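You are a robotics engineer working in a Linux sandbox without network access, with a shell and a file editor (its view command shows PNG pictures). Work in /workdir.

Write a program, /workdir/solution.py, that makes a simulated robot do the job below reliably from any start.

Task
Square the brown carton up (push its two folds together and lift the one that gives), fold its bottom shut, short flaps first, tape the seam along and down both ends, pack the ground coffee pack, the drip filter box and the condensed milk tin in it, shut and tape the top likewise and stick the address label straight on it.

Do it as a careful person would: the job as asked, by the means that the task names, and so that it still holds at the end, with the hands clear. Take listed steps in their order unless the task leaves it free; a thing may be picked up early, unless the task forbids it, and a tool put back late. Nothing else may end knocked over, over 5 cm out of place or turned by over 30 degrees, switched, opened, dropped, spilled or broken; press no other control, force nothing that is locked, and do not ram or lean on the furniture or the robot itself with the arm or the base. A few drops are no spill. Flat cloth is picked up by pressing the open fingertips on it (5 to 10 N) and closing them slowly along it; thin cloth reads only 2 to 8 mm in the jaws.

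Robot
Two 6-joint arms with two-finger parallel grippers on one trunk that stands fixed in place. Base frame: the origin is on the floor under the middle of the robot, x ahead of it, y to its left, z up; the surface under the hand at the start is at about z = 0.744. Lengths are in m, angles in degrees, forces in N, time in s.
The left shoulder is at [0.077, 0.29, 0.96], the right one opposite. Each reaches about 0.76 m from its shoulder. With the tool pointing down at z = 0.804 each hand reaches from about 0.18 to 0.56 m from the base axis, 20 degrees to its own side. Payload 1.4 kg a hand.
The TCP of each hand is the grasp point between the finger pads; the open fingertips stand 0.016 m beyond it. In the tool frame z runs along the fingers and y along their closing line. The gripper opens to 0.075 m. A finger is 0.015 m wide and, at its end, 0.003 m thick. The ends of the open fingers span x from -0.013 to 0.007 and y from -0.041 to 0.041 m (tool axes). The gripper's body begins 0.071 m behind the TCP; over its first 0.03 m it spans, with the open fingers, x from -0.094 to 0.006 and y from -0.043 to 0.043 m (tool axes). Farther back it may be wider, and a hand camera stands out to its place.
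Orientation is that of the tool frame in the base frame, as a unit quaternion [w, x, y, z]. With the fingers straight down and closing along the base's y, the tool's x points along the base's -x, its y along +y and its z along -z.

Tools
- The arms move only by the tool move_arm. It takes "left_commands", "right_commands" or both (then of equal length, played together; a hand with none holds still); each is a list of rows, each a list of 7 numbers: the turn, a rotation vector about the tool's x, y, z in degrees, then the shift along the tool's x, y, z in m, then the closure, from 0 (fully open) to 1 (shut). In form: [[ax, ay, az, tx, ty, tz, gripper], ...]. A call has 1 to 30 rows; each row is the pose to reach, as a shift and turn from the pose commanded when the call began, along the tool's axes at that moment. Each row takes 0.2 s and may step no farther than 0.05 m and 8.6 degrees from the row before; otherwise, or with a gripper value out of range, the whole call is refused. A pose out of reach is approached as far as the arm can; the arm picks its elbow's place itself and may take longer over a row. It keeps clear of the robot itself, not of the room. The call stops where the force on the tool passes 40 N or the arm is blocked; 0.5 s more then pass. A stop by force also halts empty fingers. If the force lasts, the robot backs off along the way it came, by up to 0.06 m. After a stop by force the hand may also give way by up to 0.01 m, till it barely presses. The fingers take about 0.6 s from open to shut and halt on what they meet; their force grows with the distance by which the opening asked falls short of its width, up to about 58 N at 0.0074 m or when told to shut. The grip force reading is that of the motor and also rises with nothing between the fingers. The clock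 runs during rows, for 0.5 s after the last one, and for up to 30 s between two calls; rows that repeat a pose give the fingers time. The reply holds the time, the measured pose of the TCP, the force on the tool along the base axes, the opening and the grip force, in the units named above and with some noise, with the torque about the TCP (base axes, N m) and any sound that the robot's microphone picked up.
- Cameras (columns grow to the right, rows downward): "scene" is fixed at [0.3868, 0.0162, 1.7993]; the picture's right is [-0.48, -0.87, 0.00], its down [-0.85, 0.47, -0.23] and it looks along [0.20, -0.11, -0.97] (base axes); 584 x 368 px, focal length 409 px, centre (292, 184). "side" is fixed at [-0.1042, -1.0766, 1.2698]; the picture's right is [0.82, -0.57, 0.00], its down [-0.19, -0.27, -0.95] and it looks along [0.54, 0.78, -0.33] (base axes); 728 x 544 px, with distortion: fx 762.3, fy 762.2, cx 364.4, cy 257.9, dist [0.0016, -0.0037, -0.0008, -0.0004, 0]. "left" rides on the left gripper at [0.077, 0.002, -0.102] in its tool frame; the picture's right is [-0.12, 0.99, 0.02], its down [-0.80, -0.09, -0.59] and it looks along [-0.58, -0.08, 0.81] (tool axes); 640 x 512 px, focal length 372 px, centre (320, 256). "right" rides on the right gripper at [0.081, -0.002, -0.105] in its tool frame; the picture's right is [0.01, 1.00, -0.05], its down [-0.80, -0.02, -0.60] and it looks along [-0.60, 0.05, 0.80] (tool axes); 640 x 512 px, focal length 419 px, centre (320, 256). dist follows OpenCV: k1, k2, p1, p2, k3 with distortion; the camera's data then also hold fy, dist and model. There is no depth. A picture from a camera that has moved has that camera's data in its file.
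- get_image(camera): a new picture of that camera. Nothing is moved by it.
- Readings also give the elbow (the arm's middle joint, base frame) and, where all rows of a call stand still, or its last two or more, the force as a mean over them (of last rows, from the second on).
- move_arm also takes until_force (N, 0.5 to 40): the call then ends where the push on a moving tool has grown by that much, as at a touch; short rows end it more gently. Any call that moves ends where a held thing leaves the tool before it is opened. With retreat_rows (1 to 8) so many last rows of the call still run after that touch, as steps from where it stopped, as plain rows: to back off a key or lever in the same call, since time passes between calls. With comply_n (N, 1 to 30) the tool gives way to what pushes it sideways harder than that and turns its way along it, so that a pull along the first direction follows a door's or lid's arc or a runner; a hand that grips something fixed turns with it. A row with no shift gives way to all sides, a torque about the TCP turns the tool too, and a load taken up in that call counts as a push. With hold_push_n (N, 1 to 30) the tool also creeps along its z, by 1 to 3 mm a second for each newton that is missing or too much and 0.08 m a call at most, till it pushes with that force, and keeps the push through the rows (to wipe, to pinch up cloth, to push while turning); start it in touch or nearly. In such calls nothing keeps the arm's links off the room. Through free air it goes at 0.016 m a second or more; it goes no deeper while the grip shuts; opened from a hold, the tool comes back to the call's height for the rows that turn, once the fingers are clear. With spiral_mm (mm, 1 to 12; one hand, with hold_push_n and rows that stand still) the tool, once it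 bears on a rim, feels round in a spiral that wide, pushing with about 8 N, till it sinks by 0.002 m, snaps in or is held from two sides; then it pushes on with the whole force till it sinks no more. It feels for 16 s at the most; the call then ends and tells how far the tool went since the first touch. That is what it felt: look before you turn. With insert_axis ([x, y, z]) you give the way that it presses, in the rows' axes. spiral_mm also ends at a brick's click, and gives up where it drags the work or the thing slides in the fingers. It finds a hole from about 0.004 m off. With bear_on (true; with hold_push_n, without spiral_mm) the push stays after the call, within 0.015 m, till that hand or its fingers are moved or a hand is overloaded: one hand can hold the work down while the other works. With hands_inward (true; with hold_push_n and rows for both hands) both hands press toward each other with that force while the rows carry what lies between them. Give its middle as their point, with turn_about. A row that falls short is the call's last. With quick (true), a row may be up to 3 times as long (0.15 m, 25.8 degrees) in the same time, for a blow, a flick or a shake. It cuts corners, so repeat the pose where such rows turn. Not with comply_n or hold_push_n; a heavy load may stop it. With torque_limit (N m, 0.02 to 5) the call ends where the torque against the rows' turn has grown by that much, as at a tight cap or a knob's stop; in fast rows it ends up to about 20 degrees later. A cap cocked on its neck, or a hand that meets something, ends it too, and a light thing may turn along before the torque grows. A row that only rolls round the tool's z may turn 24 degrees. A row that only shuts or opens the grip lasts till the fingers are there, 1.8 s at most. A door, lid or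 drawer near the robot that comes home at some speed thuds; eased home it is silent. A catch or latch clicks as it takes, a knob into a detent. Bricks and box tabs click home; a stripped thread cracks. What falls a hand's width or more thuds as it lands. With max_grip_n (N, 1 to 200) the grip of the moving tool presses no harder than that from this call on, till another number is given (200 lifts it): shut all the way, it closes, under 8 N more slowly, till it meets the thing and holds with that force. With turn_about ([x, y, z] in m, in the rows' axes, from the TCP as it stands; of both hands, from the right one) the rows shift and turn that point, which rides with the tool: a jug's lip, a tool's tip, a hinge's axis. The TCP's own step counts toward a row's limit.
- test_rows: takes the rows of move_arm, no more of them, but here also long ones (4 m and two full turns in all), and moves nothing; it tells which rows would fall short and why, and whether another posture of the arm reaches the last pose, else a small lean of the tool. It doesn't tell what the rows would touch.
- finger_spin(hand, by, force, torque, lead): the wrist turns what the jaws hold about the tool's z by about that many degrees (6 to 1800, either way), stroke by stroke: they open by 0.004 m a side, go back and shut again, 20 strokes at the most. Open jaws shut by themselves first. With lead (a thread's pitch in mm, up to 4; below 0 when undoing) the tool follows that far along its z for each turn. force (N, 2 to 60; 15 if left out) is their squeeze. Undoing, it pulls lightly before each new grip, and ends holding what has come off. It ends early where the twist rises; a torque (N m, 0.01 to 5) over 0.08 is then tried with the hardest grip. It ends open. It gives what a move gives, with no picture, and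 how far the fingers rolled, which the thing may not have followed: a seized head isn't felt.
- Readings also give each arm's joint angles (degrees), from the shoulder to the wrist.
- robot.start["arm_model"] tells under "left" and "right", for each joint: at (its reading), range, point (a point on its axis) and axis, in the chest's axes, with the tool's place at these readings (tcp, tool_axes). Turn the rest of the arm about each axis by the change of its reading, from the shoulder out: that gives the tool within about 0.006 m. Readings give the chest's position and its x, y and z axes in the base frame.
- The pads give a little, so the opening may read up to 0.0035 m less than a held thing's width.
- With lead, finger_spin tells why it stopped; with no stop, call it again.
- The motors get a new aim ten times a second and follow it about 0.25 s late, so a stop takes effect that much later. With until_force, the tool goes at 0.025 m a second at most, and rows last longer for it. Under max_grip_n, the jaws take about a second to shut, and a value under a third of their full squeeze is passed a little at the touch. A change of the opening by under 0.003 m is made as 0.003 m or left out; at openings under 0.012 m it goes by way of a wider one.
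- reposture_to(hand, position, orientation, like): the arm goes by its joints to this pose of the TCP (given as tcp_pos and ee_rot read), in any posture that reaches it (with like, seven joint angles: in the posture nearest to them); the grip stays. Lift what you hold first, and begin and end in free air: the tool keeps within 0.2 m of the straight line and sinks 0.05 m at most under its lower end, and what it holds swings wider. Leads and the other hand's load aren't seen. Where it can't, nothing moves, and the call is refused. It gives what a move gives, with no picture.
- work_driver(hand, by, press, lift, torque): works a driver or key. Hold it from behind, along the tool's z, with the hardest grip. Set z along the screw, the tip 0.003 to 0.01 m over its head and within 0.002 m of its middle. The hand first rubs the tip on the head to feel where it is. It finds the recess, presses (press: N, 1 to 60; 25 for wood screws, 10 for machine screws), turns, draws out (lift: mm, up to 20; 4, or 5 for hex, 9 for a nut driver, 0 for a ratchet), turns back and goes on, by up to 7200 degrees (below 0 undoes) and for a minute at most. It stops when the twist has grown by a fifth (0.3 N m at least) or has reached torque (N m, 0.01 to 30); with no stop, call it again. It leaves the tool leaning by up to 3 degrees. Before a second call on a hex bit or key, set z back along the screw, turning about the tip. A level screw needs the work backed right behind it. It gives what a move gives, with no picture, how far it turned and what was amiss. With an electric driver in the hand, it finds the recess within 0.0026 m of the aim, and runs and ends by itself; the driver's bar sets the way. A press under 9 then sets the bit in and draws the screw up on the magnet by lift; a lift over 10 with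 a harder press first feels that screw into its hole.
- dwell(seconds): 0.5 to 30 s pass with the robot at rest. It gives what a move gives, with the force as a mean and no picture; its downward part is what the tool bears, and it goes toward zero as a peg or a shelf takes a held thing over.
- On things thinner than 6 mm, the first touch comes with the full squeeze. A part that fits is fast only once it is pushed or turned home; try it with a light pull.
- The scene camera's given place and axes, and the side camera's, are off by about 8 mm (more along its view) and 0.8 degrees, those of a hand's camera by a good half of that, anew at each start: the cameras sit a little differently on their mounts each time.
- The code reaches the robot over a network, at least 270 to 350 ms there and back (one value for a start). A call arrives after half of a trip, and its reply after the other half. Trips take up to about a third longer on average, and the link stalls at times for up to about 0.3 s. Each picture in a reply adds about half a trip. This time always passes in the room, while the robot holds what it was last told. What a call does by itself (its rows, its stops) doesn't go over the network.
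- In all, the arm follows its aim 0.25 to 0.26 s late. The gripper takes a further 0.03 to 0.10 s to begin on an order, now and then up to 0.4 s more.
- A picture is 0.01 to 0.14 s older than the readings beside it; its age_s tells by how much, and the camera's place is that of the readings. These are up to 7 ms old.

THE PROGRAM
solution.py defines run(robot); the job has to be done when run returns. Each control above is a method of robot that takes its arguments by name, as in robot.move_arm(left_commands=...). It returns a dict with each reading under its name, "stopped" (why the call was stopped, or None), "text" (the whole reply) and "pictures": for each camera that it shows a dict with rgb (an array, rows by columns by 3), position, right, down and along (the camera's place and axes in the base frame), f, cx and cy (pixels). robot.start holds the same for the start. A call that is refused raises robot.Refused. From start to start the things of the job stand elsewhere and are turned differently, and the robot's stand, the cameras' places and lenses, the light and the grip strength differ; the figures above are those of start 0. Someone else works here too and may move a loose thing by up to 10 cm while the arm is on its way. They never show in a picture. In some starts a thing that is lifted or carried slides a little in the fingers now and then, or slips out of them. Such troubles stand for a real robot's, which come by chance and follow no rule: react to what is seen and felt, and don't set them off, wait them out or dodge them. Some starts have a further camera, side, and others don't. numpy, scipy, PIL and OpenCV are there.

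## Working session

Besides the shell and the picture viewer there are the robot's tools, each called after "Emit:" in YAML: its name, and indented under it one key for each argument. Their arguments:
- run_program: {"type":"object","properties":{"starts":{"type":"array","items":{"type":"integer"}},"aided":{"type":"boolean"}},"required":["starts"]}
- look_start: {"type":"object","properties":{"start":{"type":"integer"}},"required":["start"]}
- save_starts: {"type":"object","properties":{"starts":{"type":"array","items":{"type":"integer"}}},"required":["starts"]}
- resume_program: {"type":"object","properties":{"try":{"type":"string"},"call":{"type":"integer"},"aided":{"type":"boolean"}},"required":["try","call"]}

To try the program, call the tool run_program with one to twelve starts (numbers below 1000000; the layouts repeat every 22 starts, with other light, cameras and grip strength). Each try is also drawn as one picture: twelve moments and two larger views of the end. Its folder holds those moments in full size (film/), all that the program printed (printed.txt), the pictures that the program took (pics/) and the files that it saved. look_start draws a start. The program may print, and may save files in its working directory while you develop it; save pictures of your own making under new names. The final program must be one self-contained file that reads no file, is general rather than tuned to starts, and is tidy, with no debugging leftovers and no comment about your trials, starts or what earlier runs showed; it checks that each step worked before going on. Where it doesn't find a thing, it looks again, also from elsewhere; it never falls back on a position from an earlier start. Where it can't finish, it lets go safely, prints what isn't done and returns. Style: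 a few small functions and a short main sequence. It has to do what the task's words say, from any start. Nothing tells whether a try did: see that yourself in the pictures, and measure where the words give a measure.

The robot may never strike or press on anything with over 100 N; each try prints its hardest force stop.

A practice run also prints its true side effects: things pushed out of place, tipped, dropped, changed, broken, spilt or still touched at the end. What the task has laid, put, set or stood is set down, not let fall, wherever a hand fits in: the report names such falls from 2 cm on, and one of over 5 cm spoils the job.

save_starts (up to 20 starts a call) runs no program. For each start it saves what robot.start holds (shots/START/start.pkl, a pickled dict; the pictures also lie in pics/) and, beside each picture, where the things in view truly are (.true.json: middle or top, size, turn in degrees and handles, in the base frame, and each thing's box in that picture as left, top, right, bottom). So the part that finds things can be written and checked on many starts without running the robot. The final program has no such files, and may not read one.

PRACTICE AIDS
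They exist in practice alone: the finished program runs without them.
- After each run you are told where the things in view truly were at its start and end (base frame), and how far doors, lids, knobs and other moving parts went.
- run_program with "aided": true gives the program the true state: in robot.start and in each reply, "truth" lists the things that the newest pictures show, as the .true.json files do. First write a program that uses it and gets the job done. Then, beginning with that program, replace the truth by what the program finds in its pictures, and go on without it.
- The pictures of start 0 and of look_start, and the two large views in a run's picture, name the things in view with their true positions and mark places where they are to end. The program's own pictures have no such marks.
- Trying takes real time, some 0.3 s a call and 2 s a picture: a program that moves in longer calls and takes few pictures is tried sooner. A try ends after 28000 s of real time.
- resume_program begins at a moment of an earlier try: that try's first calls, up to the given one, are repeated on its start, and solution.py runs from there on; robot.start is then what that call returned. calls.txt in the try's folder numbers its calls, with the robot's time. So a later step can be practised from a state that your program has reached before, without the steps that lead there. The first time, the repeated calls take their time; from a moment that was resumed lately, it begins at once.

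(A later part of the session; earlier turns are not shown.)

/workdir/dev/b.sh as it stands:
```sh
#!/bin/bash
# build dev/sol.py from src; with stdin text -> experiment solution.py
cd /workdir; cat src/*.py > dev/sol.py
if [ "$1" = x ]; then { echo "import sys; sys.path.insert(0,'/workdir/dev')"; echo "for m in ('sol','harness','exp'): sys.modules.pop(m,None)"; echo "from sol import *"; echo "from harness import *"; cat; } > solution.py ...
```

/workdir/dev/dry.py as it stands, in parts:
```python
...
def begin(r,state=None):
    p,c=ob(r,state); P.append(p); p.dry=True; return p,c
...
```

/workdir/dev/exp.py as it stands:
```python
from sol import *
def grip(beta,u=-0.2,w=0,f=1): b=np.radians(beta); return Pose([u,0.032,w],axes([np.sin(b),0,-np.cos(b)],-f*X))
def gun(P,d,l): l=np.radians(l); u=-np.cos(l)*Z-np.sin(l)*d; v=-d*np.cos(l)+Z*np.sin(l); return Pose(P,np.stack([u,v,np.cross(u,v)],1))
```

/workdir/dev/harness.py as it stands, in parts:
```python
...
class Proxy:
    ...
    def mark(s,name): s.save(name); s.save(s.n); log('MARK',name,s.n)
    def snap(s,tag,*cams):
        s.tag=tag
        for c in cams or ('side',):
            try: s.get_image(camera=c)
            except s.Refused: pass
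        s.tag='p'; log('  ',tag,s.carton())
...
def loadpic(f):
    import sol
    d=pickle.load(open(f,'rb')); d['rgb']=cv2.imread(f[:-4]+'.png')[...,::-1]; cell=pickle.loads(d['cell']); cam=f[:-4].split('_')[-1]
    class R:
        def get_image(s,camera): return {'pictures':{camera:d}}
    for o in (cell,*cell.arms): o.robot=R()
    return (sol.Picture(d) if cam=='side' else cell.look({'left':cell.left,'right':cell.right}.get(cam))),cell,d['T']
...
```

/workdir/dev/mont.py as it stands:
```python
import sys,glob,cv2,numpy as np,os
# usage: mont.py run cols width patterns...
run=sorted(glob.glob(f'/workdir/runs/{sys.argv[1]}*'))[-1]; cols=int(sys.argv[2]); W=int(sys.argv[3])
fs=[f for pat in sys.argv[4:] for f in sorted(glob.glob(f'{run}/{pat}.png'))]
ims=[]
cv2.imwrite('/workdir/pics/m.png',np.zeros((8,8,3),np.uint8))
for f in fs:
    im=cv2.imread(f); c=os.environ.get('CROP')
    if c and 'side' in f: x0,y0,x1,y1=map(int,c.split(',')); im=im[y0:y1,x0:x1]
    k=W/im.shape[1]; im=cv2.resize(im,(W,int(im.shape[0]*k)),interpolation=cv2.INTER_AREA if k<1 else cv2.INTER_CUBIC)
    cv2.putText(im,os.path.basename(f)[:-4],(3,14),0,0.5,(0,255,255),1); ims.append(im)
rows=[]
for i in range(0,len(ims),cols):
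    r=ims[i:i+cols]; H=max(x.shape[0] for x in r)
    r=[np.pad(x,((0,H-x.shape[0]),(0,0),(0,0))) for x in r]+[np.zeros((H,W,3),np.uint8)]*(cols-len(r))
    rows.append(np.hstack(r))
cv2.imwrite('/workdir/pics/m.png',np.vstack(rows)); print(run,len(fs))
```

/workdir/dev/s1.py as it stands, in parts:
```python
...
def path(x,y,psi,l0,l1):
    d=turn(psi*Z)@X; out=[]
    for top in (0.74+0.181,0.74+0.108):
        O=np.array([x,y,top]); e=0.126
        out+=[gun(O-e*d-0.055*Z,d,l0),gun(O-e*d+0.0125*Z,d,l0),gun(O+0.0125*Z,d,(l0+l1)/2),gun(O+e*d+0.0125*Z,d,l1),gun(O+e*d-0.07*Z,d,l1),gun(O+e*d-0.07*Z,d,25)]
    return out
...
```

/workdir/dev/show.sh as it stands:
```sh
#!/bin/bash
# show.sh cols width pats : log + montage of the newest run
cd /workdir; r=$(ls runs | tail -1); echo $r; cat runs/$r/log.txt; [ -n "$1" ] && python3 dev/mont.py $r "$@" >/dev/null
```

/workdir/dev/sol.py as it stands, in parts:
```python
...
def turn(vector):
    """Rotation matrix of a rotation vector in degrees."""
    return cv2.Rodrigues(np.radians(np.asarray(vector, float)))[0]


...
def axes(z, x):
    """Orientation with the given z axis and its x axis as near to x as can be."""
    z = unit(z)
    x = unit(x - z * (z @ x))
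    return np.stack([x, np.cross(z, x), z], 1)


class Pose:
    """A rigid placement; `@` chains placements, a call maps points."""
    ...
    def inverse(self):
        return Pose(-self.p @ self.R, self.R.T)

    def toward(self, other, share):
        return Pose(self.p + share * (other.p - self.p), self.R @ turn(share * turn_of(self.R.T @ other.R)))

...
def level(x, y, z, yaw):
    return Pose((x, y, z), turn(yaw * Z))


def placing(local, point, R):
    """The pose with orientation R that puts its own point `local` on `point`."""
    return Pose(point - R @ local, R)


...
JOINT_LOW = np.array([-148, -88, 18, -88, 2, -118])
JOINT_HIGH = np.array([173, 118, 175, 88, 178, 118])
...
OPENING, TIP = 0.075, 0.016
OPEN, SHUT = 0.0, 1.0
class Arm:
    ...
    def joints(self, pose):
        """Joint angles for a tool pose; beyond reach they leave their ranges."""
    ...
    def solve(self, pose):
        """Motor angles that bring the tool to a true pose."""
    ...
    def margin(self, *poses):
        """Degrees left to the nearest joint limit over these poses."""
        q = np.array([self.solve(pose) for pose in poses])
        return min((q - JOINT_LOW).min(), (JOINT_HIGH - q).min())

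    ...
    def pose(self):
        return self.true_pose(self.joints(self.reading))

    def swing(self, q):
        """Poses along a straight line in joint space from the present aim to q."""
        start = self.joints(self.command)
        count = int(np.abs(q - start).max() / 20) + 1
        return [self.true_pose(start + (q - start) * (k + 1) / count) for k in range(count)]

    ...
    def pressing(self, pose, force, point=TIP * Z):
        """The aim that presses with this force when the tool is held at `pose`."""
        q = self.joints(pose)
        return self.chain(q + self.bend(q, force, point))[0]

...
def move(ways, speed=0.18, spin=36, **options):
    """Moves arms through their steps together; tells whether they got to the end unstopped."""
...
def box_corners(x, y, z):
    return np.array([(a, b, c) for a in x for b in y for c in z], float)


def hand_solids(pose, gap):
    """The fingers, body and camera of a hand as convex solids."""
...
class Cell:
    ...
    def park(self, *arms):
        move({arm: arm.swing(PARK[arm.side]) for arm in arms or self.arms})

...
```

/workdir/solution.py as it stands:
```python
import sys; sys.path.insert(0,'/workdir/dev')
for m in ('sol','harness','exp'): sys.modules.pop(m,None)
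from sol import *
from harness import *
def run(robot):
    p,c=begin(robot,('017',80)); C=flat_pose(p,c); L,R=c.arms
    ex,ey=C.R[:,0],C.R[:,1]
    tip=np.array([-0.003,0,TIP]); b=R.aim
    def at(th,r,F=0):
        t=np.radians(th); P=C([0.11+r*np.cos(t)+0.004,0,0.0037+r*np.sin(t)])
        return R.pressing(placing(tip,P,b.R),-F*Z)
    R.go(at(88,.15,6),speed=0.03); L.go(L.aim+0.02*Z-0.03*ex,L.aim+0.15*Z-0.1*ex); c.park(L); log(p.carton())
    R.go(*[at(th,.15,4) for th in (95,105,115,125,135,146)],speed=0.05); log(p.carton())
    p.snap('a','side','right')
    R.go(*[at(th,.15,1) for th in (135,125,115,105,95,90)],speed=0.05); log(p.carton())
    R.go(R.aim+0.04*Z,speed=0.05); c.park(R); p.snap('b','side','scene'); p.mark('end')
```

View /workdir/pics/m.png

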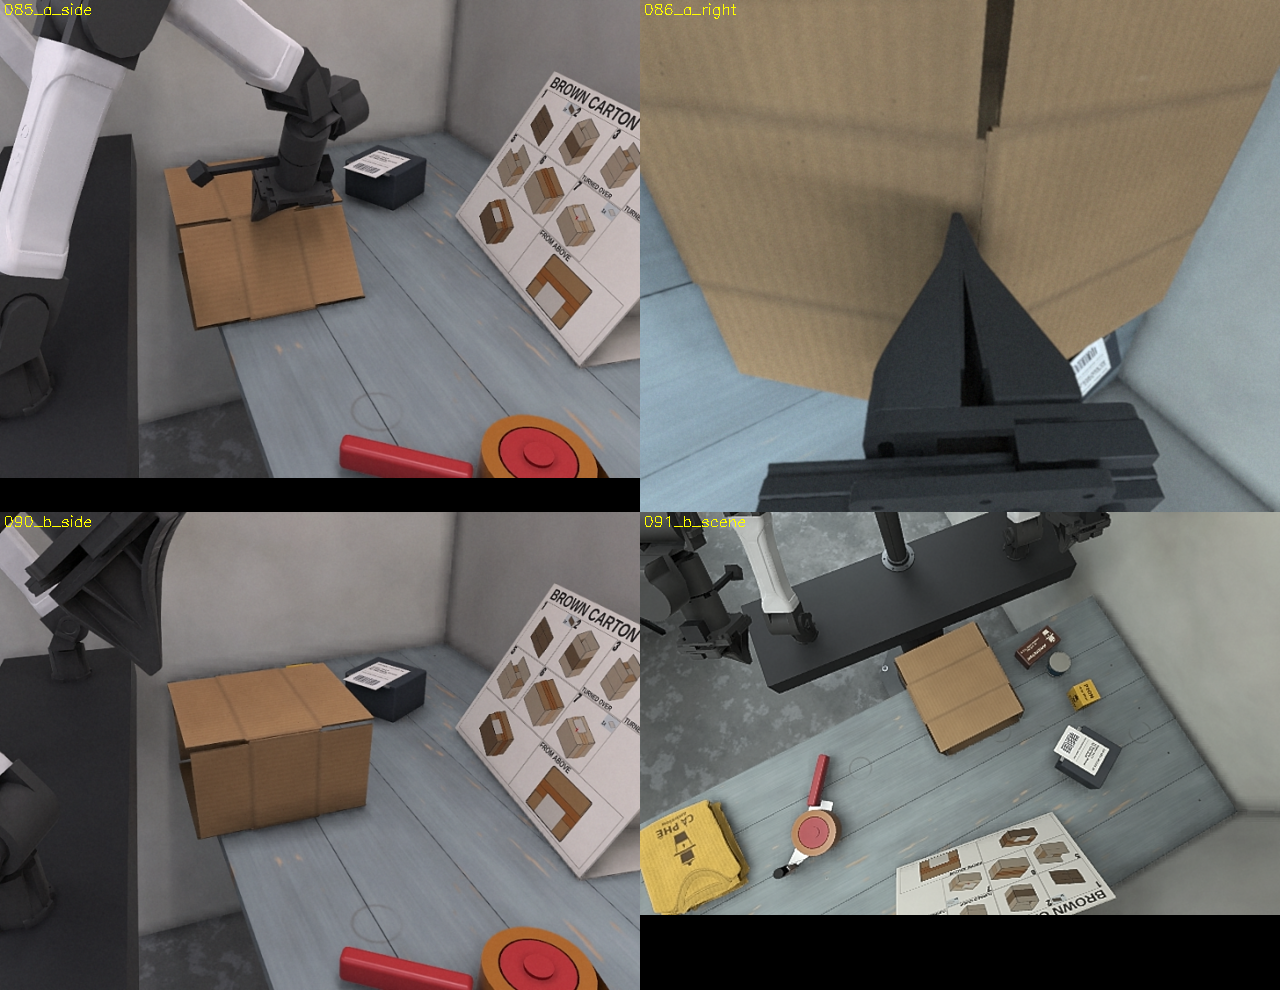

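```bash
cd /workdir
cat > dev/s2.py <<'E'
import sys; sys.path.insert(0,'/workdir/dev')
from sol import *; from harness import *
pic,c,T=loadpic('/workdir/runs/022_start3/091_b_scene.pkl')
def marg(a,p):
    q=a.joints(p); m=np.minimum(q-JOINT_LOW,JOINT_HIGH-q); m[4]-=10; return m.min()
def hand(a,K,g,lam):
    n=a.sign*X
    return K@placing([-0.003,0,TIP],0.112*n,turn(g*X)@axes(-n,Y)@turn(lam*Y))
def ok(a,K,g,lam):
    P=hand(a,K,g,lam); low=np.concatenate(hand_solids(P,.075))[:,2].min()-c.table
    return min(marg(a,P),low*1000)
if __name__=='__main__':
  for x,y,yaw in ((0.40,-0.05,-90),(0.40,-0.1,-60),(.45,-.1,-75)):
    for name,angs,h in (('f1',(0,-30,-60,-90),(0.077,.15,.155,.127)),('f2',(-90,-60,-30,0,30,60,90),(.127,.155,.15,.13,.11,.1,.055)),('f2r',(-90,-120,-150,-180,-210,-240,-270),(.127,.155,.15,.13,.11,.1,.055)),
       ('f3',(0,30,60,90),(0.077,.1,.1,.055))):
        for a in c.arms:
            res=[]
            for g in range(-180,180,15):
                best=[max((ok(a,level(x,y,c.table+hh,yaw)@Pose(R=turn(an*X)),g,lam),lam) for lam in range(-50,51,10)) for an,hh in zip(angs,h)]
                res.append((round(min(b[0] for b in best)),g,[b[1] for b in best]))
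            print(x,y,yaw,name,a.side,sorted(res)[::-1][:3])
E
python3 dev/s2.py
```

```text
0.4 -0.05 -90 f1 left [(12, -30, [50, 50, 50, 40]), (10, 135, [-50, -40, -40, -30]), (9, -45, [50, 50, 50, 30])]
0.4 -0.05 -90 f1 right [(5, 150, [-50, -50, -50, -30]), (5, -30, [30, 50, 50, 30]), (-1, 135, [-50, -50, -40, -20])]
0.4 -0.05 -90 f2 left [(0, -120, [-30, -10, 20, 40, 50, 50, 50]), (-1, -150, [-30, -30, -10, 20, 40, 50, 50]), (-4, 165, [-40, -40, -30, -10, 0, 30, 50])]
0.4 -0.05 -90 f2 right [(-15, -45, [20, 30, 50, 40, 20, -10, -50]), (-16, -15, [40, 50, 40, 20, -10, -30, -50]), (-17, 60, [30, 10, -10, -30, -50, -50, -50])]
0.4 -0.05 -90 f2r left [(-1, -30, [40, 20, -10, -30, -30, -40, -50]), (-4, 45, [50, 50, 50, 30, 0, -20, -50]), (-4, 30, [50, 50, 40, 20, 0, -50, -50])]
0.4 -0.05 -90 f2r right [(-16, -135, [-50, -50, -40, -20, -10, 20, 30]), (-17, -150, [-50, -50, -20, -10, 0, 30, 40]), (-18, 150, [-30, -10, 10, 30, 50, 50, 40])]
0.4 -0.05 -90 f3 left [(11, -135, [30, 50, 50, 50]), (5, -120, [40, 50, 50, 50]), (0, -150, [20, 40, 50, 50])]
0.4 -0.05 -90 f3 right [(-1, 45, [-40, -50, -50, -50]), (-1, -120, [30, 50, 40, 40]), (-5, -135, [20, 40, 50, 30])]
0.4 -0.1 -60 f1 left [(29, -30, [50, 50, 50, 50]), (28, -45, [50, 50, 50, 20]), (18, -60, [50, 50, 50, 20])]
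0.4 -0.1 -60 f1 right [(-11, -180, [-50, -50, -50, -50]), (-23, 0, [50, 50, 50, 50]), (-30, -15, [50, 50, 50, 50])]
0.4 -0.1 -60 f2 left [(-5, -120, [-30, 30, 20, 50, 50, 50, 50]), (-14, -105, [-50, 30, 20, 50, 50, 50, 50]), (-14, -135, [-20, -50, 30, 20, 50, 50, 50])]
0.4 -0.1 -60 f2 right [(-63, 135, [-50, -50, -50, -50, -50, -50, 50]), (-64, 165, [-50, -50, -50, -50, -50, 50, 50]), (-65, -165, [-50, -50, -50, -50, 50, 50, 50])]
0.4 -0.1 -60 f2r left [(-10, 120, [-20, 50, 40, 50, 50, 50, 50]), (-14, 105, [-30, 50, 50, 50, 50, 30, 50]), (-17, 60, [50, 50, 50, 50, 30, 40, -50])]
0.4 -0.1 -60 f2r right [(-65, 75, [50, 50, 50, 50, 50, -50, -50]), (-67, -45, [50, -50, -50, -50, -50, -50, -50]), (-68, 45, [50, 50, 50, 50, -50, -50, -50])]
0.4 -0.1 -60 f3 left [(21, -135, [30, 50, 50, 50]), (18, -150, [30, 50, 50, 50]), (9, -120, [50, 50, 50, 50])]
0.4 -0.1 -60 f3 right [(-20, -105, [50, 50, 50, 50]), (-27, 75, [-50, -50, -50, -50]), (-32, 90, [-50, -50, -50, -50])]
0.45 -0.1 -75 f1 left [(26, -30, [50, 50, 50, 50]), (15, -45, [50, 50, 50, 40]), (11, -60, [50, 50, 50, 10])]
0.45 -0.1 -75 f1 right [(-11, -180, [-30, -50, -50, -50]), (-14, 0, [30, 50, 50, 50]), (-18, 165, [-50, -50, -50, -50])]
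0.45 -0.1 -75 f2 left [(7, -120, [-30, 10, 10, 50, 50, 50, 50]), (-2, -135, [-30, -50, 10, 40, 50, 50, 50]), (-10, -150, [-40, -30, 10, 10, 50, 50, 50])]
0.45 -0.1 -75 f2 right [(-55, -15, [50, 50, 50, 50, 50, -30, -50]), (-56, 15, [50, 50, 50, 50, -30, -50, -50]), (-56, -90, [-40, -50, 50, 50, 50, 50, 50])]
0.45 -0.1 -75 f2r left [(-5, 45, [50, 50, 50, 40, 10, -50, -50]), (-8, 120, [-50, -20, 50, 50, 50, 50, 40]), (-10, 30, [50, 50, 50, 10, 10, -40, -40])]
0.45 -0.1 -75 f2r right [(-56, 0, [50, 50, -50, -40, -50, -50, -50]), (-56, -30, [50, -50, -50, -50, -50, -50, -50]), (-56, -105, [-50, -50, -50, -50, -30, 50, 50])]
0.45 -0.1 -75 f3 left [(21, -135, [50, 50, 50, 50]), (9, -120, [50, 50, 50, 50]), (7, -150, [40, 50, 50, 50])]
0.45 -0.1 -75 f3 right [(-14, -105, [50, 50, 50, 50]), (-27, 75, [-50, -50, -50, -50]), (-32, 90, [-50, -50, -50, -30])]
```

```bash
cd /workdir && cat > dev/s3.py <<'E'
import sys; sys.path.insert(0,'/workdir/dev')
from sol import *; from harness import *
pic,c,T=loadpic('/workdir/runs/022_start3/091_b_scene.pkl')
def marg(a,p):
    q=a.joints(p); m=np.minimum(q-JOINT_LOW,JOINT_HIGH-q); m[4]-=10; return m.min()
def hand(a,K,pitch,lam,f):
    n=a.sign*X; d=turn(-pitch*X)@Y; l=np.radians(lam)
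    return K@placing([-0.003,0,TIP],0.112*n,axes(-n*np.cos(l)+d*np.sin(l),-f*n))
for y,yaw in ((0,-90),(-0.08,-90),(-.08,-70),(-0.16,-100)):
  for lam,f in ((70,1),(55,1),(45,-1)):
    print('y',y,'yaw',yaw,'lam',lam,'f',f)
    for z in (0.055,0.08,0.125,0.16):
        row=[]
        for x in (0.34,0.38,0.42,0.46,0.5,0.54):
            K=level(x,y,0.74+z,yaw)
            okp=[p for p in range(-30,150,5) if min(marg(a,hand(a,K,p,lam,f)) for a in c.arms)>5]
            row.append(f'{x}:{okp[0]}..{okp[-1]}' if okp else f'{x}:-')
        print('   z',z,' '.join(row))
E
python3 dev/s3.py
```

```text
y 0 yaw -90 lam 70 f 1
   z 0.055 0.34:45..135 0.38:35..125 0.42:30..120 0.46:25..115 0.5:25..105 0.54:20..100
   z 0.08 0.34:45..130 0.38:30..125 0.42:30..115 0.46:25..110 0.5:20..105 0.54:15..95
   z 0.125 0.34:40..125 0.38:25..120 0.42:20..110 0.46:20..105 0.5:15..100 0.54:10..95
   z 0.16 0.34:35..120 0.38:25..115 0.42:15..110 0.46:15..100 0.5:10..95 0.54:5..90
y 0 yaw -90 lam 55 f 1
   z 0.055 0.34:40..140 0.38:35..135 0.42:30..125 0.46:25..120 0.5:20..110 0.54:15..105
   z 0.08 0.34:40..135 0.38:35..130 0.42:30..125 0.46:25..115 0.5:20..110 0.54:15..100
   z 0.125 0.34:40..130 0.38:25..125 0.42:20..120 0.46:20..115 0.5:15..105 0.54:10..100
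   z 0.16 0.34:35..125 0.38:20..120 0.42:15..115 0.46:15..110 0.5:10..100 0.54:5..95
y 0 yaw -90 lam 45 f -1
   z 0.055 0.34:45..140 0.38:40..130 0.42:35..125 0.46:30..115 0.5:25..110 0.54:20..100
   z 0.08 0.34:45..135 0.38:35..130 0.42:30..120 0.46:25..115 0.5:20..110 0.54:15..100
   z 0.125 0.34:45..130 0.38:25..125 0.42:25..120 0.46:20..110 0.5:15..105 0.54:10..95
   z 0.16 0.34:35..125 0.38:25..120 0.42:20..115 0.46:15..105 0.5:10..100 0.54:10..95
y -0.08 yaw -90 lam 70 f 1
   z 0.055 0.34:130..130 0.38:35..125 0.42:30..120 0.46:30..110 0.5:25..105 0.54:20..95
   z 0.08 0.34:130..130 0.38:35..120 0.42:30..115 0.46:25..110 0.5:20..105 0.54:15..95
   z 0.125 0.34:- 0.38:35..35 0.42:20..40 0.46:20..105 0.5:15..100 0.54:10..90
   z 0.16 0.34:- 0.38:30..35 0.42:15..40 0.46:15..100 0.5:10..95 0.54:10..90
y -0.08 yaw -90 lam 55 f 1
   z 0.055 0.34:40..135 0.38:35..130 0.42:30..120 0.46:25..115 0.5:20..105 0.54:15..100
   z 0.08 0.34:40..130 0.38:30..125 0.42:25..120 0.46:20..110 0.5:15..105 0.54:15..100
   z 0.125 0.34:40..40 0.38:25..120 0.42:20..115 0.46:15..110 0.5:15..100 0.54:10..95
   z 0.16 0.34:35..40 0.38:20..50 0.42:15..110 0.46:10..105 0.5:10..100 0.54:5..90
y -0.08 yaw -90 lam 45 f -1
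   z 0.055 0.34:50..130 0.38:35..125 0.42:30..120 0.46:30..110 0.5:25..105 0.54:20..100
   z 0.08 0.34:50..130 0.38:35..120 0.42:30..115 0.46:25..110 0.5:20..105 0.54:15..95
   z 0.125 0.34:45..120 0.38:35..115 0.42:25..110 0.46:20..105 0.5:15..100 0.54:10..95
   z 0.16 0.34:40..115 0.38:30..110 0.42:15..105 0.46:15..100 0.5:10..95 0.54:10..90
y -0.08 yaw -70 lam 70 f 1
   z 0.055 0.34:- 0.38:- 0.42:- 0.46:- 0.5:15..15 0.54:15..20
   z 0.08 0.34:- 0.38:- 0.42:- 0.46:15..15 0.5:15..15 0.54:10..20
   z 0.125 0.34:- 0.38:- 0.42:- 0.46:10..15 0.5:10..15 0.54:10..20
   z 0.16 0.34:- 0.38:- 0.42:10..10 0.46:10..15 0.5:5..15 0.54:5..20
y -0.08 yaw -70 lam 55 f 1
   z 0.055 0.34:- 0.38:- 0.42:- 0.46:- 0.5:25..25 0.54:20..25
   z 0.08 0.34:- 0.38:- 0.42:- 0.46:- 0.5:20..25 0.54:20..25
   z 0.125 0.34:- 0.38:- 0.42:20..20 0.46:20..20 0.5:15..25 0.54:10..25
   z 0.16 0.34:- 0.38:15..15 0.42:15..20 0.46:15..20 0.5:10..25 0.54:10..25
y -0.08 yaw -70 lam 45 f -1
   z 0.055 0.34:90..110 0.38:95..105 0.42:95..95 0.46:- 0.5:- 0.54:20..20
   z 0.08 0.34:90..105 0.38:95..100 0.42:95..95 0.46:- 0.5:20..20 0.54:15..20
   z 0.125 0.34:90..100 0.38:95..95 0.42:- 0.46:15..20 0.5:15..20 0.54:10..20
   z 0.16 0.34:15..95 0.38:15..15 0.42:15..15 0.46:10..20 0.5:10..20 0.54:5..20
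y -0.16 yaw -100 lam 70 f 1
   z 0.055 0.34:- 0.38:45..115 0.42:35..105 0.46:30..95 0.5:25..85 0.54:20..80
   z 0.08 0.34:- 0.38:45..45 0.42:30..105 0.46:30..95 0.5:25..85 0.54:20..75
   z 0.125 0.34:- 0.38:40..45 0.42:30..100 0.46:20..95 0.5:20..85 0.54:15..75
   z 0.16 0.34:- 0.38:35..45 0.42:25..60 0.46:15..90 0.5:15..80 0.54:10..70
y -0.16 yaw -100 lam 55 f 1
   z 0.055 0.34:40..130 0.38:30..120 0.42:30..115 0.46:25..105 0.5:25..95 0.54:20..80
   z 0.08 0.34:45..130 0.38:30..120 0.42:25..110 0.46:25..105 0.5:20..90 0.54:15..80
   z 0.125 0.34:40..125 0.38:30..115 0.42:20..110 0.46:20..100 0.5:15..90 0.54:10..80
   z 0.16 0.34:35..50 0.38:25..115 0.42:15..105 0.46:15..100 0.5:10..85 0.54:10..75
y -0.16 yaw -100 lam 45 f -1
   z 0.055 0.34:55..130 0.38:45..120 0.42:35..110 0.46:30..100 0.5:25..90 0.54:25..80
   z 0.08 0.34:55..130 0.38:45..120 0.42:30..110 0.46:25..100 0.5:25..90 0.54:20..80
   z 0.125 0.34:45..120 0.38:40..115 0.42:30..105 0.46:20..95 0.5:20..85 0.54:15..80
   z 0.16 0.34:40..115 0.38:35..110 0.42:25..105 0.46:15..95 0.5:15..85 0.54:10..75
```

```bash
cd /workdir && cat >> dev/exp.py <<'E'

HALF=np.array([0.1118,0.0505,0.0768]); FLAP=0.076
def resting(c,K,bottom=0.127):
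    corners=box_corners((0,),(-bottom,0.127),(-HALF[2],HALF[2]))
    return K+(c.table-K(corners)[:,2].min())*Z
def clasp(arm,angle,lam=40,back=0.01):
    n=arm.sign*X; d=turn(-angle*X)@Y; l=np.radians(lam)
    return placing([-0.008,0,TIP],HALF[0]*n-back*d,axes(-n*np.cos(l)+d*np.sin(l),n))
def carry(c,K0,K1,bottom=0.127,F=7,log=print):
    path=[resting(c,K0.toward(K1,s),bottom)+min(s,1-s,0.1)*0.12*Z for s in np.linspace(0,1,11)]
    m,angle=max((min(a.margin(*[K@clasp(a,an) for K in path[::2]]) for a in c.arms),an) for an in range(-180,180,5))
    log('carry',m,angle)
    at=lambda a,K,out=0:K@Pose(out*a.sign*X)@clasp(a,angle)
    move({a:[OPEN,*a.swing(a.solve(at(a,path[0],0.035)+0.1*Z))] for a in c.arms})
    move({a:[at(a,path[0],0.03),at(a,path[0],0.015)] for a in c.arms},speed=0.1)
    press=lambda a,K:a.pressing(at(a,K),-F*a.sign*K.R[:,0])
    move({a:[at(a,path[0]),press(a,path[0])] for a in c.arms},speed=0.03)
    move({a:[press(a,K) for K in path[1:]] for a in c.arms},speed=0.08,spin=20)
    move({a:[at(a,path[-1]),at(a,path[-1],0.03)] for a in c.arms},speed=0.04)
    move({a:[at(a,path[-1],0.04)+0.05*Z] for a in c.arms})
def tube_truth(p):
    T=p.T; f=np.array(T['brown carton']['centre']); b=np.array(T['brown carton back wall']['centre'])
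    return (f+b)/2
E
dev/b.sh x <<'E'
from exp import *
def run(robot):
    p,c=begin(robot,('022','end')); L,R=c.arms
    K0=level(0.3585,0.009,0,-87); K1=level(0.43,-0.04,0,-93); K2=K1@Pose(R=turn(-90*X))
    carry(c,K0,K1,log=log); p.snap('a')
    carry(c,K1,K2,log=log); p.snap('b')
    c.park(); p.snap('c','side','scene'); p.mark('end')
E
python3 dev/dry.py; cat /tmp/dry/log.txt | grep carry
```

```text
LIMIT call 100 left rows [5 6] of 7 joint [3]
LIMIT call 101 left rows [0 6] of 7 joint [3]
LIMIT call 103 right rows [3 6] of 7 joint [3]
LIMIT call 104 left rows [0 1] of 2 joint [3]
LIMIT call 104 right rows [0 1] of 2 joint [3]
LIMIT call 106 left rows [0 1] of 19 joint [3]
LIMIT call 106 right rows [0 2] of 19 joint [3]
dry ok 108
carry 37.598381873327355 95
carry -0.3320657965431906 30
```

Emit:
resume_program:
  try: "022_start3"
  call: 91
  aided: true

```text
start 3: the program ran to its end; ended at 210 s after 17 calls; force stops 0; side effects: parcel phin broken; picture: runs/023_start3/film.png
truly, at the start (base frame, m): brown carton middle [0.365, -0.091, 0.751], turned -83.0 degrees; ground coffee pack middle [0.311, 0.262, 0.77], turned -73.0 degrees; brown carton inside top [0.32, -0.096, 0.827], turned -83.0 degrees; drip filter box middle [0.309, 0.133, 0.784], turned -24.0 degrees; condensed milk tin middle [0.382, 0.287, 0.777], turned -39.0 degrees; address label middle [0.615, 0.224, 0.824], turned -56.0 degrees; brown carton left bottom flap middle [0.276, -0.066, 0.757], turned to 0.0 degrees (shut 90.0, open 0.0); brown carton front bottom flap middle [0.276, -0.102, 0.751], turned to 0.0 degrees (shut 90.0, open 0.0); brown carton left wall middle [0.36, -0.056, 0.757], turned to 2.0 degrees (shut 90.0, open 0.0); brown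 carton left top flap middle [0.445, -0.046, 0.757], turned to 0.0 degrees (shut 90.0, open 0.0); brown carton back bottom flap middle [0.295, -0.251, 0.76], turned to 0.0 degrees (shut 90.0, open 0.0); brown carton front top flap middle [0.453, -0.08, 0.751], turned to 0.0 degrees (shut 90.0, open 0.0); brown carton back wall middle [0.383, -0.24, 0.76], turned to 178.0 degrees (shut 90.0, open 0.0); brown carton right bottom flap middle [0.303, -0.285, 0.753], turned to -0.0 degrees (shut 90.0, open 0.0); brown carton right wall middle [0.387, -0.275, 0.753], turned to 2.0 degrees (shut 90.0, open 0.0); brown carton back top flap middle [0.471, -0.229, 0.76], turned to 0.0 degrees (shut 90.0, open 0.0)
truly, at the end (base frame, m): brown carton middle [0.436, 0.018, 0.751], turned -85.0 degrees; ground coffee pack middle [0.311, 0.262, 0.77], turned -73.0 degrees; drip filter box middle [0.487, 0.308, 0.784], turned 1.0 degrees; condensed milk tin middle [0.382, 0.287, 0.777], turned -39.0 degrees; address label middle [0.615, 0.224, 0.824], turned -56.0 degrees; brown carton left bottom flap middle [0.346, 0.076, 0.813], turned to 1.2 degrees (shut 90.0, open 0.0); brown carton back bottom flap middle [0.356, -0.079, 0.875], turned to 0.1 degrees (shut 90.0, open 0.0); brown carton right bottom flap middle [0.366, -0.144, 0.812], turned to 1.1 degrees (shut 90.0, open 0.0); brown carton left wall middle [0.43, 0.085, 0.814], turned to 53.4 degrees (shut 90.0, open 0.0); brown carton back wall middle [0.444, -0.071, 0.875], turned to 126.6 degrees (shut 90.0, open 0.0); brown carton right wall middle [0.451, -0.137, 0.812], turned to 53.4 degrees (shut 90.0, open 0.0); brown carton left top flap middle [0.515, 0.093, 0.814], turned to -0.0 degrees (shut 90.0, open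 0.0)
truly, parts that move: brown carton left bottom flap turns from 90 (shut) to 0 (open) degrees: 0 at the start, 0 to 1.3 on the way, 1.2 at the end; brown carton front bottom flap turns from 90 (shut) to 0 (open) degrees: 0 at the start, 0 to 1.1 on the way, 1 at the end; brown carton left wall turns from 90 (shut) to 0 (open) degrees: 2 at the start, 2 to 135 on the way, 53.4 at the end; brown carton left top flap turns from 90 (shut) to 0 (open) degrees: 0 at the start, 0 to 0 on the way, -0 at the end; brown carton back bottom flap turns from 90 (shut) to 0 (open) degrees: 0 at the start, 0 to 0.1 on the way, 0.1 at the end; brown carton front top flap turns from 90 (shut) to 0 (open) degrees: 0 at the start, 0 to 1 on the way, 1 at the end; brown carton back wall turns from 90 (shut) to 0 (open) degrees: 178 at the start, 45 to 178 on the way, 126.6 at the end; brown carton right bottom flap turns from 90 (shut) to 0 (open) degrees: -0 at the start, -0 to 1.1 on the way, 1.1 at the end
```

```bash
cd /workdir && dev/show.sh 2 600 '[01]*'
```

```text
023_start3
carry 37.598381873327355 95
#92 l 350,174,934 d=-1,1,-2/1 F=1,0,0 g=74 | r 365,-157,935 d=-3,-3,-1/1 F=-4,0,0 g=75
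#93 l 351,154,837 d=-1,1,1/1 F=-1,0,1 g=74 | r 365,-137,837 d=-2,-2,1/1 F=0,1,1 g=75
#94 l 354,136,837 d=0,12,-8/4 F=-4,8,1 g=74 | r 364,-118,836 d=-1,-12,-8/4 F=0,-8,0 g=75
#95 l 438,88,837 d=2,15,-7/5 F=-4,8,0 g=74 | r 421,-167,835 d=-3,-13,-9/5 F=-5,-7,0 g=75
#96 l 441,120,834 d=2,1,-2/1 F=-1,0,0 g=74 | r 424,-199,835 d=1,0,-1/1 F=-4,1,0 g=75
#97 l 444,129,881 d=4,1,-4/1 F=1,0,-2 g=74 | r 426,-210,882 d=4,-1,-4/1 F=1,0,-2 g=75
   a [425,-28,751 yaw -93 tilt 0] lw=83
carry -0.3320657965431906 30
#99 l 422,125,919 d=-3,-1,-11/3 F=2,-1,-1 g=74 | r 405,-202,922 d=-5,1,-8/3 F=3,-2,-1 g=75
#100 l 422,104,827 d=-2,-1,0/1 F=0,1,4 g=74 | r 406,-180,826 d=-4,3,-3/1 F=0,-1,2 g=75
#101 l 421,88,824 d=8,13,-7/5 F=2,9,3 g=74 | r 409,-166,826 d=5,-13,-8/5 F=1,-8,-3 g=75
#102 l 447,73,889 d=4,0,-2/1 F=-6,0,0 g=74 | r 434,-155,891 d=1,-1,0/1 F=-5,0,1 g=75
#103 l 457,114,881 d=12,-5,-1/3 F=-6,-1,-1 g=74 | r 443,-196,880 d=0,3,3/1 F=-4,2,0 g=75
#104 l 505,117,919 d=31,-7,0/8 F=-9,-1,-3 g=74 | r 481,-210,910 d=-1,1,-3/1 F=1,0,-2 g=75
   b [436,18,751 yaw -85 tilt 0] lbf=1 lw=53 rbf=1
#106 l 239,293,1089 d=-1,-2,0/2 F=0,-1,3 g=74 | r 213,-352,1109 d=-1,3,-1/2 F=-1,0,2 g=75
   c [436,18,751 yaw -85 tilt 0] lbf=1 lw=53 rbf=1
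MARK end 108
```

View /workdir/pics/m.png

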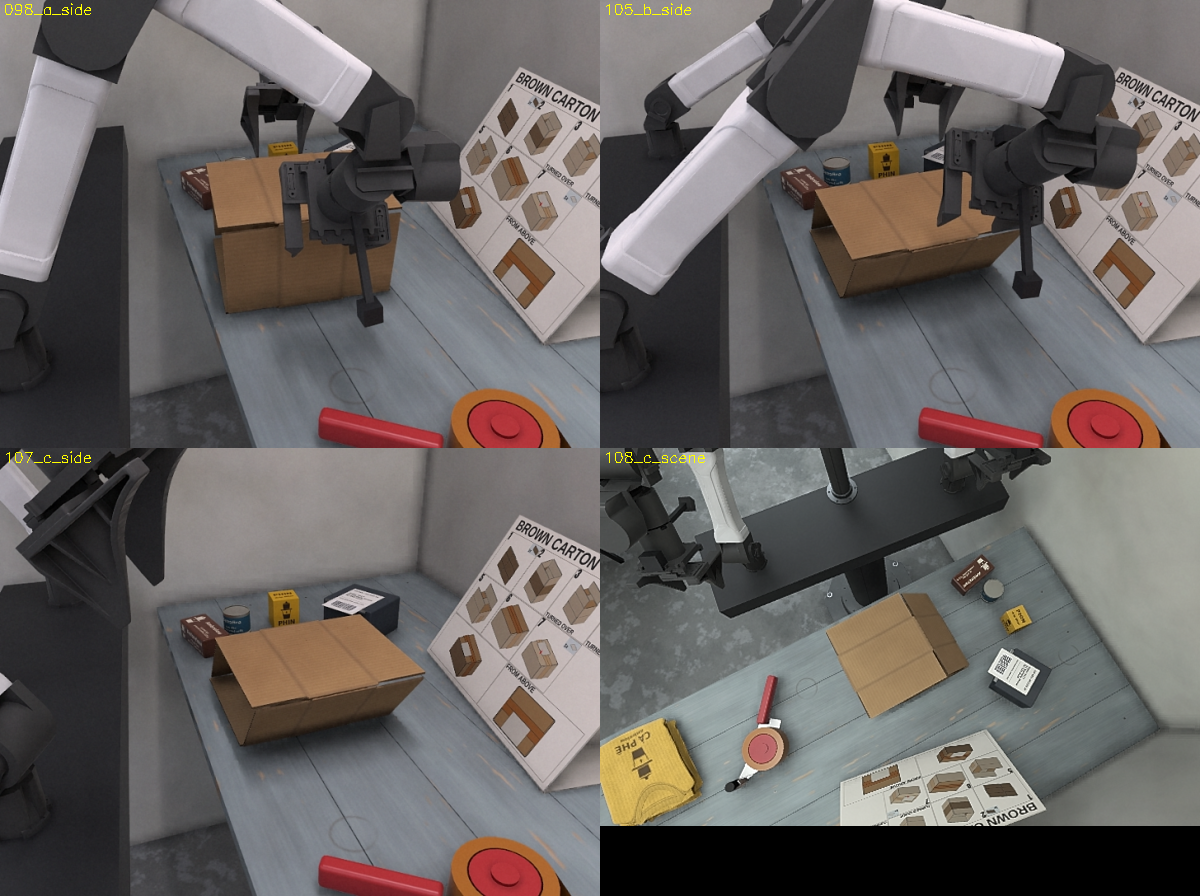

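```bash
cd /workdir && dev/b.sh x <<'E'
from exp import *
def run(robot):
    p,c=begin(robot,('023',101)); L,R=c.arms
    K0=level(0.43,-0.04,0,-93); K1=K0@Pose(R=turn(-90*X)); F=7
    path=[resting(c,K0.toward(K1,s))+min(s,1-s,0.1)*0.12*Z for s in np.linspace(0,1,11)]
    at=lambda a,K,out=0:K@Pose(out*a.sign*X)@clasp(a,30)
    press=lambda a,K:a.pressing(at(a,K),-F*a.sign*K.R[:,0])
    p.snap('a')
    for k in (1,2,3,4,6):
        move({a:[press(a,path[k])] for a in c.arms},speed=0.08,spin=20); p.snap('b')
        for a in c.arms: log([I(x*1000) for x in path[k].inverse()(a.pose([[-.008,-.039,TIP],[-.008,.039,TIP]]))])
E
```

```text
(no output)
```

Emit:
resume_program:
  try: "023_start3"
  call: 101
  aided: true

```text
start 3: the program ran to its end; ended at 205 s after 11 calls; force stops 0; side effects: parcel phin broken; picture: runs/024_start3/film.png
truly, at the start (base frame, m): brown carton middle [0.365, -0.091, 0.751], turned -83.0 degrees; ground coffee pack middle [0.311, 0.262, 0.77], turned -73.0 degrees; brown carton inside top [0.32, -0.096, 0.827], turned -83.0 degrees; drip filter box middle [0.309, 0.133, 0.784], turned -24.0 degrees; condensed milk tin middle [0.382, 0.287, 0.777], turned -39.0 degrees; address label middle [0.615, 0.224, 0.824], turned -56.0 degrees; brown carton left bottom flap middle [0.276, -0.066, 0.757], turned to 0.0 degrees (shut 90.0, open 0.0); brown carton front bottom flap middle [0.276, -0.102, 0.751], turned to 0.0 degrees (shut 90.0, open 0.0); brown carton left wall middle [0.36, -0.056, 0.757], turned to 2.0 degrees (shut 90.0, open 0.0); brown carton left top flap middle [0.445, -0.046, 0.757], turned to 0.0 degrees (shut 90.0, open 0.0); brown carton back bottom flap middle [0.295, -0.251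, 0.76], turned to 0.0 degrees (shut 90.0, open 0.0); brown carton front top flap middle [0.453, -0.08, 0.751], turned to 0.0 degrees (shut 90.0, open 0.0); brown carton back wall middle [0.383, -0.24, 0.76], turned to 178.0 degrees (shut 90.0, open 0.0); brown carton right bottom flap middle [0.303, -0.285, 0.753], turned to -0.0 degrees (shut 90.0, open 0.0); brown carton right wall middle [0.387, -0.275, 0.753], turned to 2.0 degrees (shut 90.0, open 0.0); brown carton back top flap middle [0.471, -0.229, 0.76], turned to 0.0 degrees (shut 90.0, open 0.0)
truly, at the end (base frame, m): brown carton middle [0.432, 0.008, 0.751], turned -93.0 degrees; ground coffee pack middle [0.311, 0.262, 0.77], turned -73.0 degrees; drip filter box middle [0.487, 0.308, 0.784], turned 1.0 degrees; condensed milk tin middle [0.382, 0.287, 0.777], turned -39.0 degrees; address label middle [0.615, 0.224, 0.824], turned -56.0 degrees; brown carton right wall middle [0.425, -0.124, 0.824], turned to 74.5 degrees (shut 90.0, open 0.0); brown carton back wall middle [0.43, -0.032, 0.899], turned to 105.5 degrees (shut 90.0, open 0.0); brown carton left wall middle [0.437, 0.099, 0.825], turned to 74.5 degrees (shut 90.0, open 0.0); brown carton right bottom flap middle [0.341, -0.119, 0.824], turned to 1.2 degrees (shut 90.0, open 0.0); brown carton left bottom flap middle [0.352, 0.103, 0.825], turned to 1.4 degrees (shut 90.0, open 0.0); brown carton back bottom flap middle [0.341, -0.028, 0.899], turned to 0.0 degrees (shut 90.0, open 0.0); brown carton right top flap middle [0.51, -0.129, 0.824], turned to -0.0 degrees (shut 90.0, open 0.0); brown carton left top flap middle [0.522, 0.095, 0.825], turned to -0.0 degrees (shut 90.0, open 0.0); brown carton back top flap middle [0.519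, -0.037, 0.899], turned to 0.0 degrees (shut 90.0, open 0.0); brown carton front bottom flap middle [0.344, 0.012, 0.751], turned to 0.3 degrees (shut 90.0, open 0.0); brown carton front top flap middle [0.521, 0.003, 0.751], turned to 0.7 degrees (shut 90.0, open 0.0)
truly, parts that move: brown carton left bottom flap turns from 90 (shut) to 0 (open) degrees: 0 at the start, 0 to 1.5 on the way, 1.4 at the end; brown carton front bottom flap turns from 90 (shut) to 0 (open) degrees: 0 at the start, 0 to 0.3 on the way, 0.3 at the end; brown carton left wall turns from 90 (shut) to 0 (open) degrees: 2 at the start, 2 to 88.9 on the way, 74.5 at the end; brown carton left top flap turns from 90 (shut) to 0 (open) degrees: 0 at the start, 0 to 0 on the way, -0 at the end; brown carton back bottom flap turns from 90 (shut) to 0 (open) degrees: 0 at the start, 0 to 0 on the way, 0 at the end; brown carton front top flap turns from 90 (shut) to 0 (open) degrees: 0 at the start, 0 to 0.7 on the way, 0.7 at the end; brown carton back wall turns from 90 (shut) to 0 (open) degrees: 178 at the start, 91.1 to 178 on the way, 105.5 at the end; brown carton right bottom flap turns from 90 (shut) to 0 (open) degrees: -0 at the start, -0 to 1.2 on the way, 1.2 at the end
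```

```bash
cd /workdir && CROP=130,80,600,450 dev/show.sh 3 450 '[01]*'
```

```text
024_start3
   a [428,-36,751 yaw -91 tilt 0] lw=89
#103 l 429,87,866 d=11,13,-3/5 F=0,6,-4 g=75 | r 419,-167,870 d=13,-14,3/6 F=-2,-6,0 g=75
   b [441,-37,751 yaw -92 tilt 0] lbf=2 lw=89 rbf=1
['-110,-24,-25', '-108,12,44']
['109,14,50', '110,-20,-20']
#105 l 428,87,882 d=9,13,-6/5 F=0,4,-4 g=74 | r 416,-167,880 d=8,-14,-7/5 F=-1,-4,-2 g=75
   b [440,-37,751 yaw -93 tilt 0] lbf=2 lw=88 rbf=1
['-110,-27,-27', '-108,10,41']
['110,12,39', '111,-25,-29']
#107 l 435,86,899 d=13,13,-3/5 F=0,4,-2 g=74 | r 420,-168,895 d=10,-14,-7/6 F=-2,-5,-2 g=75
   b [438,-35,751 yaw -93 tilt 0] lbf=2 lw=88 rbf=1
['-109,-22,-23', '-108,13,46']
['110,14,42', '111,-22,-28']
#109 l 436,85,912 d=11,12,-2/5 F=-3,6,-1 g=74 | r 422,-169,908 d=9,-15,-7/6 F=-4,-6,-1 g=75
   b [436,-32,751 yaw -93 tilt 0] lbf=2 lw=86 rbf=1
['-108,-25,-23', '-107,10,47']
['111,13,43', '112,-23,-26']
#111 l 437,73,928 d=5,-1,2/2 F=-4,1,-1 g=74 | r 425,-155,926 d=5,-2,-1/2 F=-4,0,-1 g=75
   b [432,8,751 yaw -93 tilt 0] lbf=1 lw=74 rbf=1
['-96,-33,-22', '-94,2,48']
['97,4,46', '99,-32,-23']
```

View /workdir/pics/m.png

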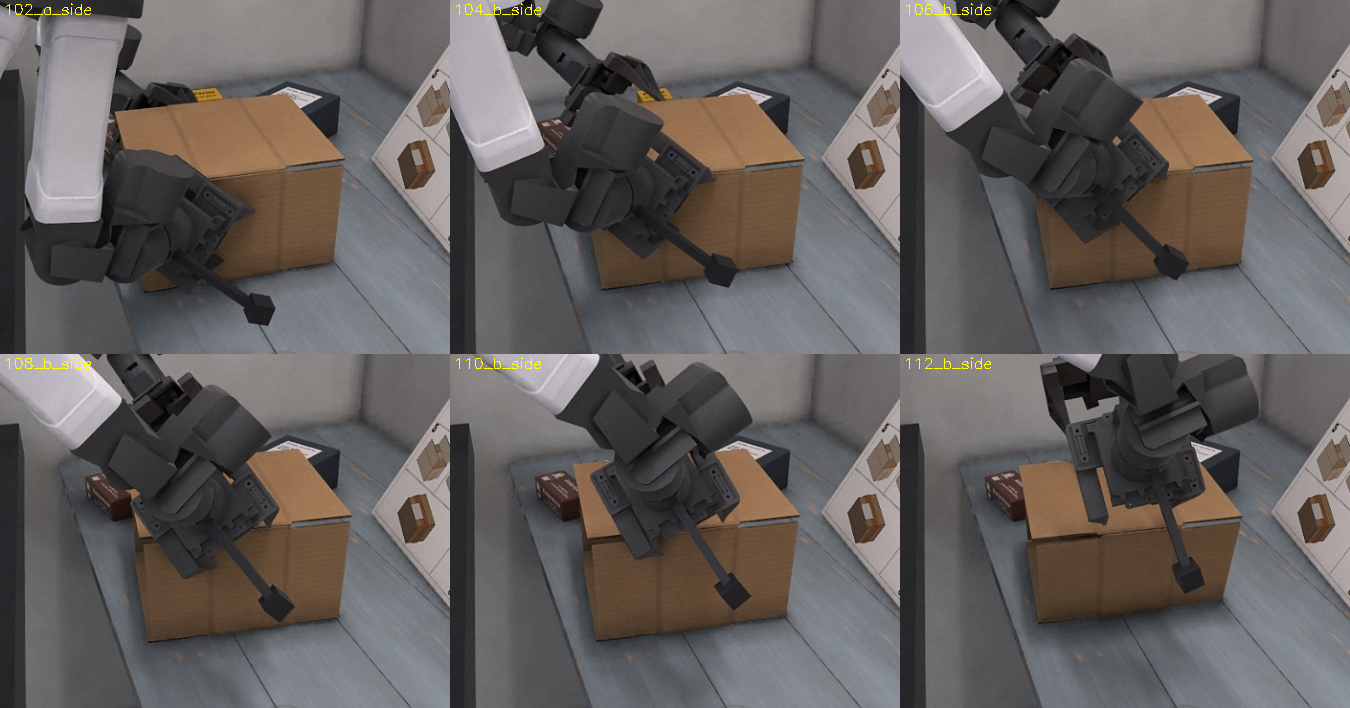

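```bash
cd /workdir && dev/b.sh x <<'E'
from exp import *
def run(robot):
    p,c=begin(robot,('023',101)); L,R=c.arms
    K0=level(0.43,-0.04,0,-93); K1=K0@Pose(R=turn(-90*X)); F=14
    path=[resting(c,K0.toward(K1,s))+min(s,1-s,0.1)*0.12*Z for s in np.linspace(0,1,11)]
    at=lambda a,K,out=0:K@Pose(out*a.sign*X)@clasp(a,30)
    press=lambda a,K:a.pressing(at(a,K),-F*a.sign*K.R[:,0])
    for k in (0,1,3,5,8,10):
        move({a:[press(a,path[k])] for a in c.arms},speed=0.08,spin=20); p.snap('b')
        for a in c.arms: log([I(x*1000) for x in path[k].inverse()(a.pose([[-.008,-.039,TIP],[-.008,.039,TIP]]))])
    move({a:[at(a,path[-1]),at(a,path[-1],0.03)] for a in c.arms},speed=0.04)
    p.snap('c'); p.mark('end')
E
```

```text
(no output)
```

Emit:
resume_program:
  try: "023_start3"
  call: 101
  aided: true

```text
start 3: the program ran to its end; ended at 211 s after 14 calls; force stops 0; side effects: parcel phin broken; parcel back top is still touched; picture: runs/025_start3/film.png
truly, at the start (base frame, m): brown carton middle [0.365, -0.091, 0.751], turned -83.0 degrees; ground coffee pack middle [0.311, 0.262, 0.77], turned -73.0 degrees; brown carton inside top [0.32, -0.096, 0.827], turned -83.0 degrees; drip filter box middle [0.309, 0.133, 0.784], turned -24.0 degrees; condensed milk tin middle [0.382, 0.287, 0.777], turned -39.0 degrees; address label middle [0.615, 0.224, 0.824], turned -56.0 degrees; brown carton left bottom flap middle [0.276, -0.066, 0.757], turned to 0.0 degrees (shut 90.0, open 0.0); brown carton front bottom flap middle [0.276, -0.102, 0.751], turned to 0.0 degrees (shut 90.0, open 0.0); brown carton left wall middle [0.36, -0.056, 0.757], turned to 2.0 degrees (shut 90.0, open 0.0); brown carton left top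 flap middle [0.445, -0.046, 0.757], turned to 0.0 degrees (shut 90.0, open 0.0); brown carton back bottom flap middle [0.295, -0.251, 0.76], turned to 0.0 degrees (shut 90.0, open 0.0); brown carton front top flap middle [0.453, -0.08, 0.751], turned to 0.0 degrees (shut 90.0, open 0.0); brown carton back wall middle [0.383, -0.24, 0.76], turned to 178.0 degrees (shut 90.0, open 0.0); brown carton right bottom flap middle [0.303, -0.285, 0.753], turned to -0.0 degrees (shut 90.0, open 0.0); brown carton right wall middle [0.387, -0.275, 0.753], turned to 2.0 degrees (shut 90.0, open 0.0); brown carton back top flap middle [0.471, -0.229, 0.76], turned to 0.0 degrees (shut 90.0, open 0.0)
truly, at the end (base frame, m): brown carton middle [0.371, 0.085, 0.751], turned -68.0 degrees; ground coffee pack middle [0.311, 0.262, 0.77], turned -73.0 degrees; brown carton inside top [0.329, 0.068, 0.827], turned -68.0 degrees; drip filter box middle [0.487, 0.308, 0.784], turned 1.0 degrees; condensed milk tin middle [0.382, 0.287, 0.777], turned -39.0 degrees; address label middle [0.615, 0.224, 0.824], turned -56.0 degrees; brown carton back top flap middle [0.494, 0.016, 0.856], turned to 0.5 degrees (shut 90.0, open 0.0); brown carton left top flap middle [0.429, 0.169, 0.805], turned to -1.0 degrees (shut 90.0, open 0.0); brown carton front top flap middle [0.453, 0.118, 0.751], turned to 1.1 degrees (shut 90.0, open 0.0); brown carton back wall middle [0.412, -0.017, 0.856], turned to 137.3 degrees (shut 90.0, open 0.0); brown carton left wall middle [0.35, 0.137, 0.805], turned to 42.7 degrees (shut 90.0, open 0.0); brown carton right wall middle [0.433, -0.07, 0.802], turned to 42.7 degrees (shut 90.0, open 0.0); brown carton right bottom flap middle [0.354, -0.101,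 0.802], turned to 1.0 degrees (shut 90.0, open 0.0); brown carton right top flap middle [0.512, -0.038, 0.802], turned to -0.0 degrees (shut 90.0, open 0.0); brown carton back bottom flap middle [0.329, -0.051, 0.857], turned to -0.7 degrees (shut 90.0, open 0.0); brown carton left bottom flap middle [0.271, 0.105, 0.805], turned to 0.6 degrees (shut 90.0, open 0.0)
truly, parts that move: brown carton left bottom flap turns from 90 (shut) to 0 (open) degrees: 0 at the start, 0 to 2.4 on the way, 0.6 at the end; brown carton front bottom flap turns from 90 (shut) to 0 (open) degrees: 0 at the start, 0 to 0.1 on the way, 0.1 at the end; brown carton left wall turns from 90 (shut) to 0 (open) degrees: 2 at the start, 2 to 89.6 on the way, 42.7 at the end; brown carton left top flap turns from 90 (shut) to 0 (open) degrees: 0 at the start, -3.5 to 0 on the way, -1 at the end; brown carton back bottom flap turns from 90 (shut) to 0 (open) degrees: 0 at the start, -4.5 to 0 on the way, -0.7 at the end; brown carton front top flap turns from 90 (shut) to 0 (open) degrees: 0 at the start, 0 to 7.2 on the way, 1.1 at the end; brown carton back wall turns from 90 (shut) to 0 (open) degrees: 178 at the start, 90.5 to 178 on the way, 137.3 at the end; brown carton right bottom flap turns from 90 (shut) to 0 (open) degrees: -0 at the start, -0 to 7.9 on the way, 1 at the end
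```

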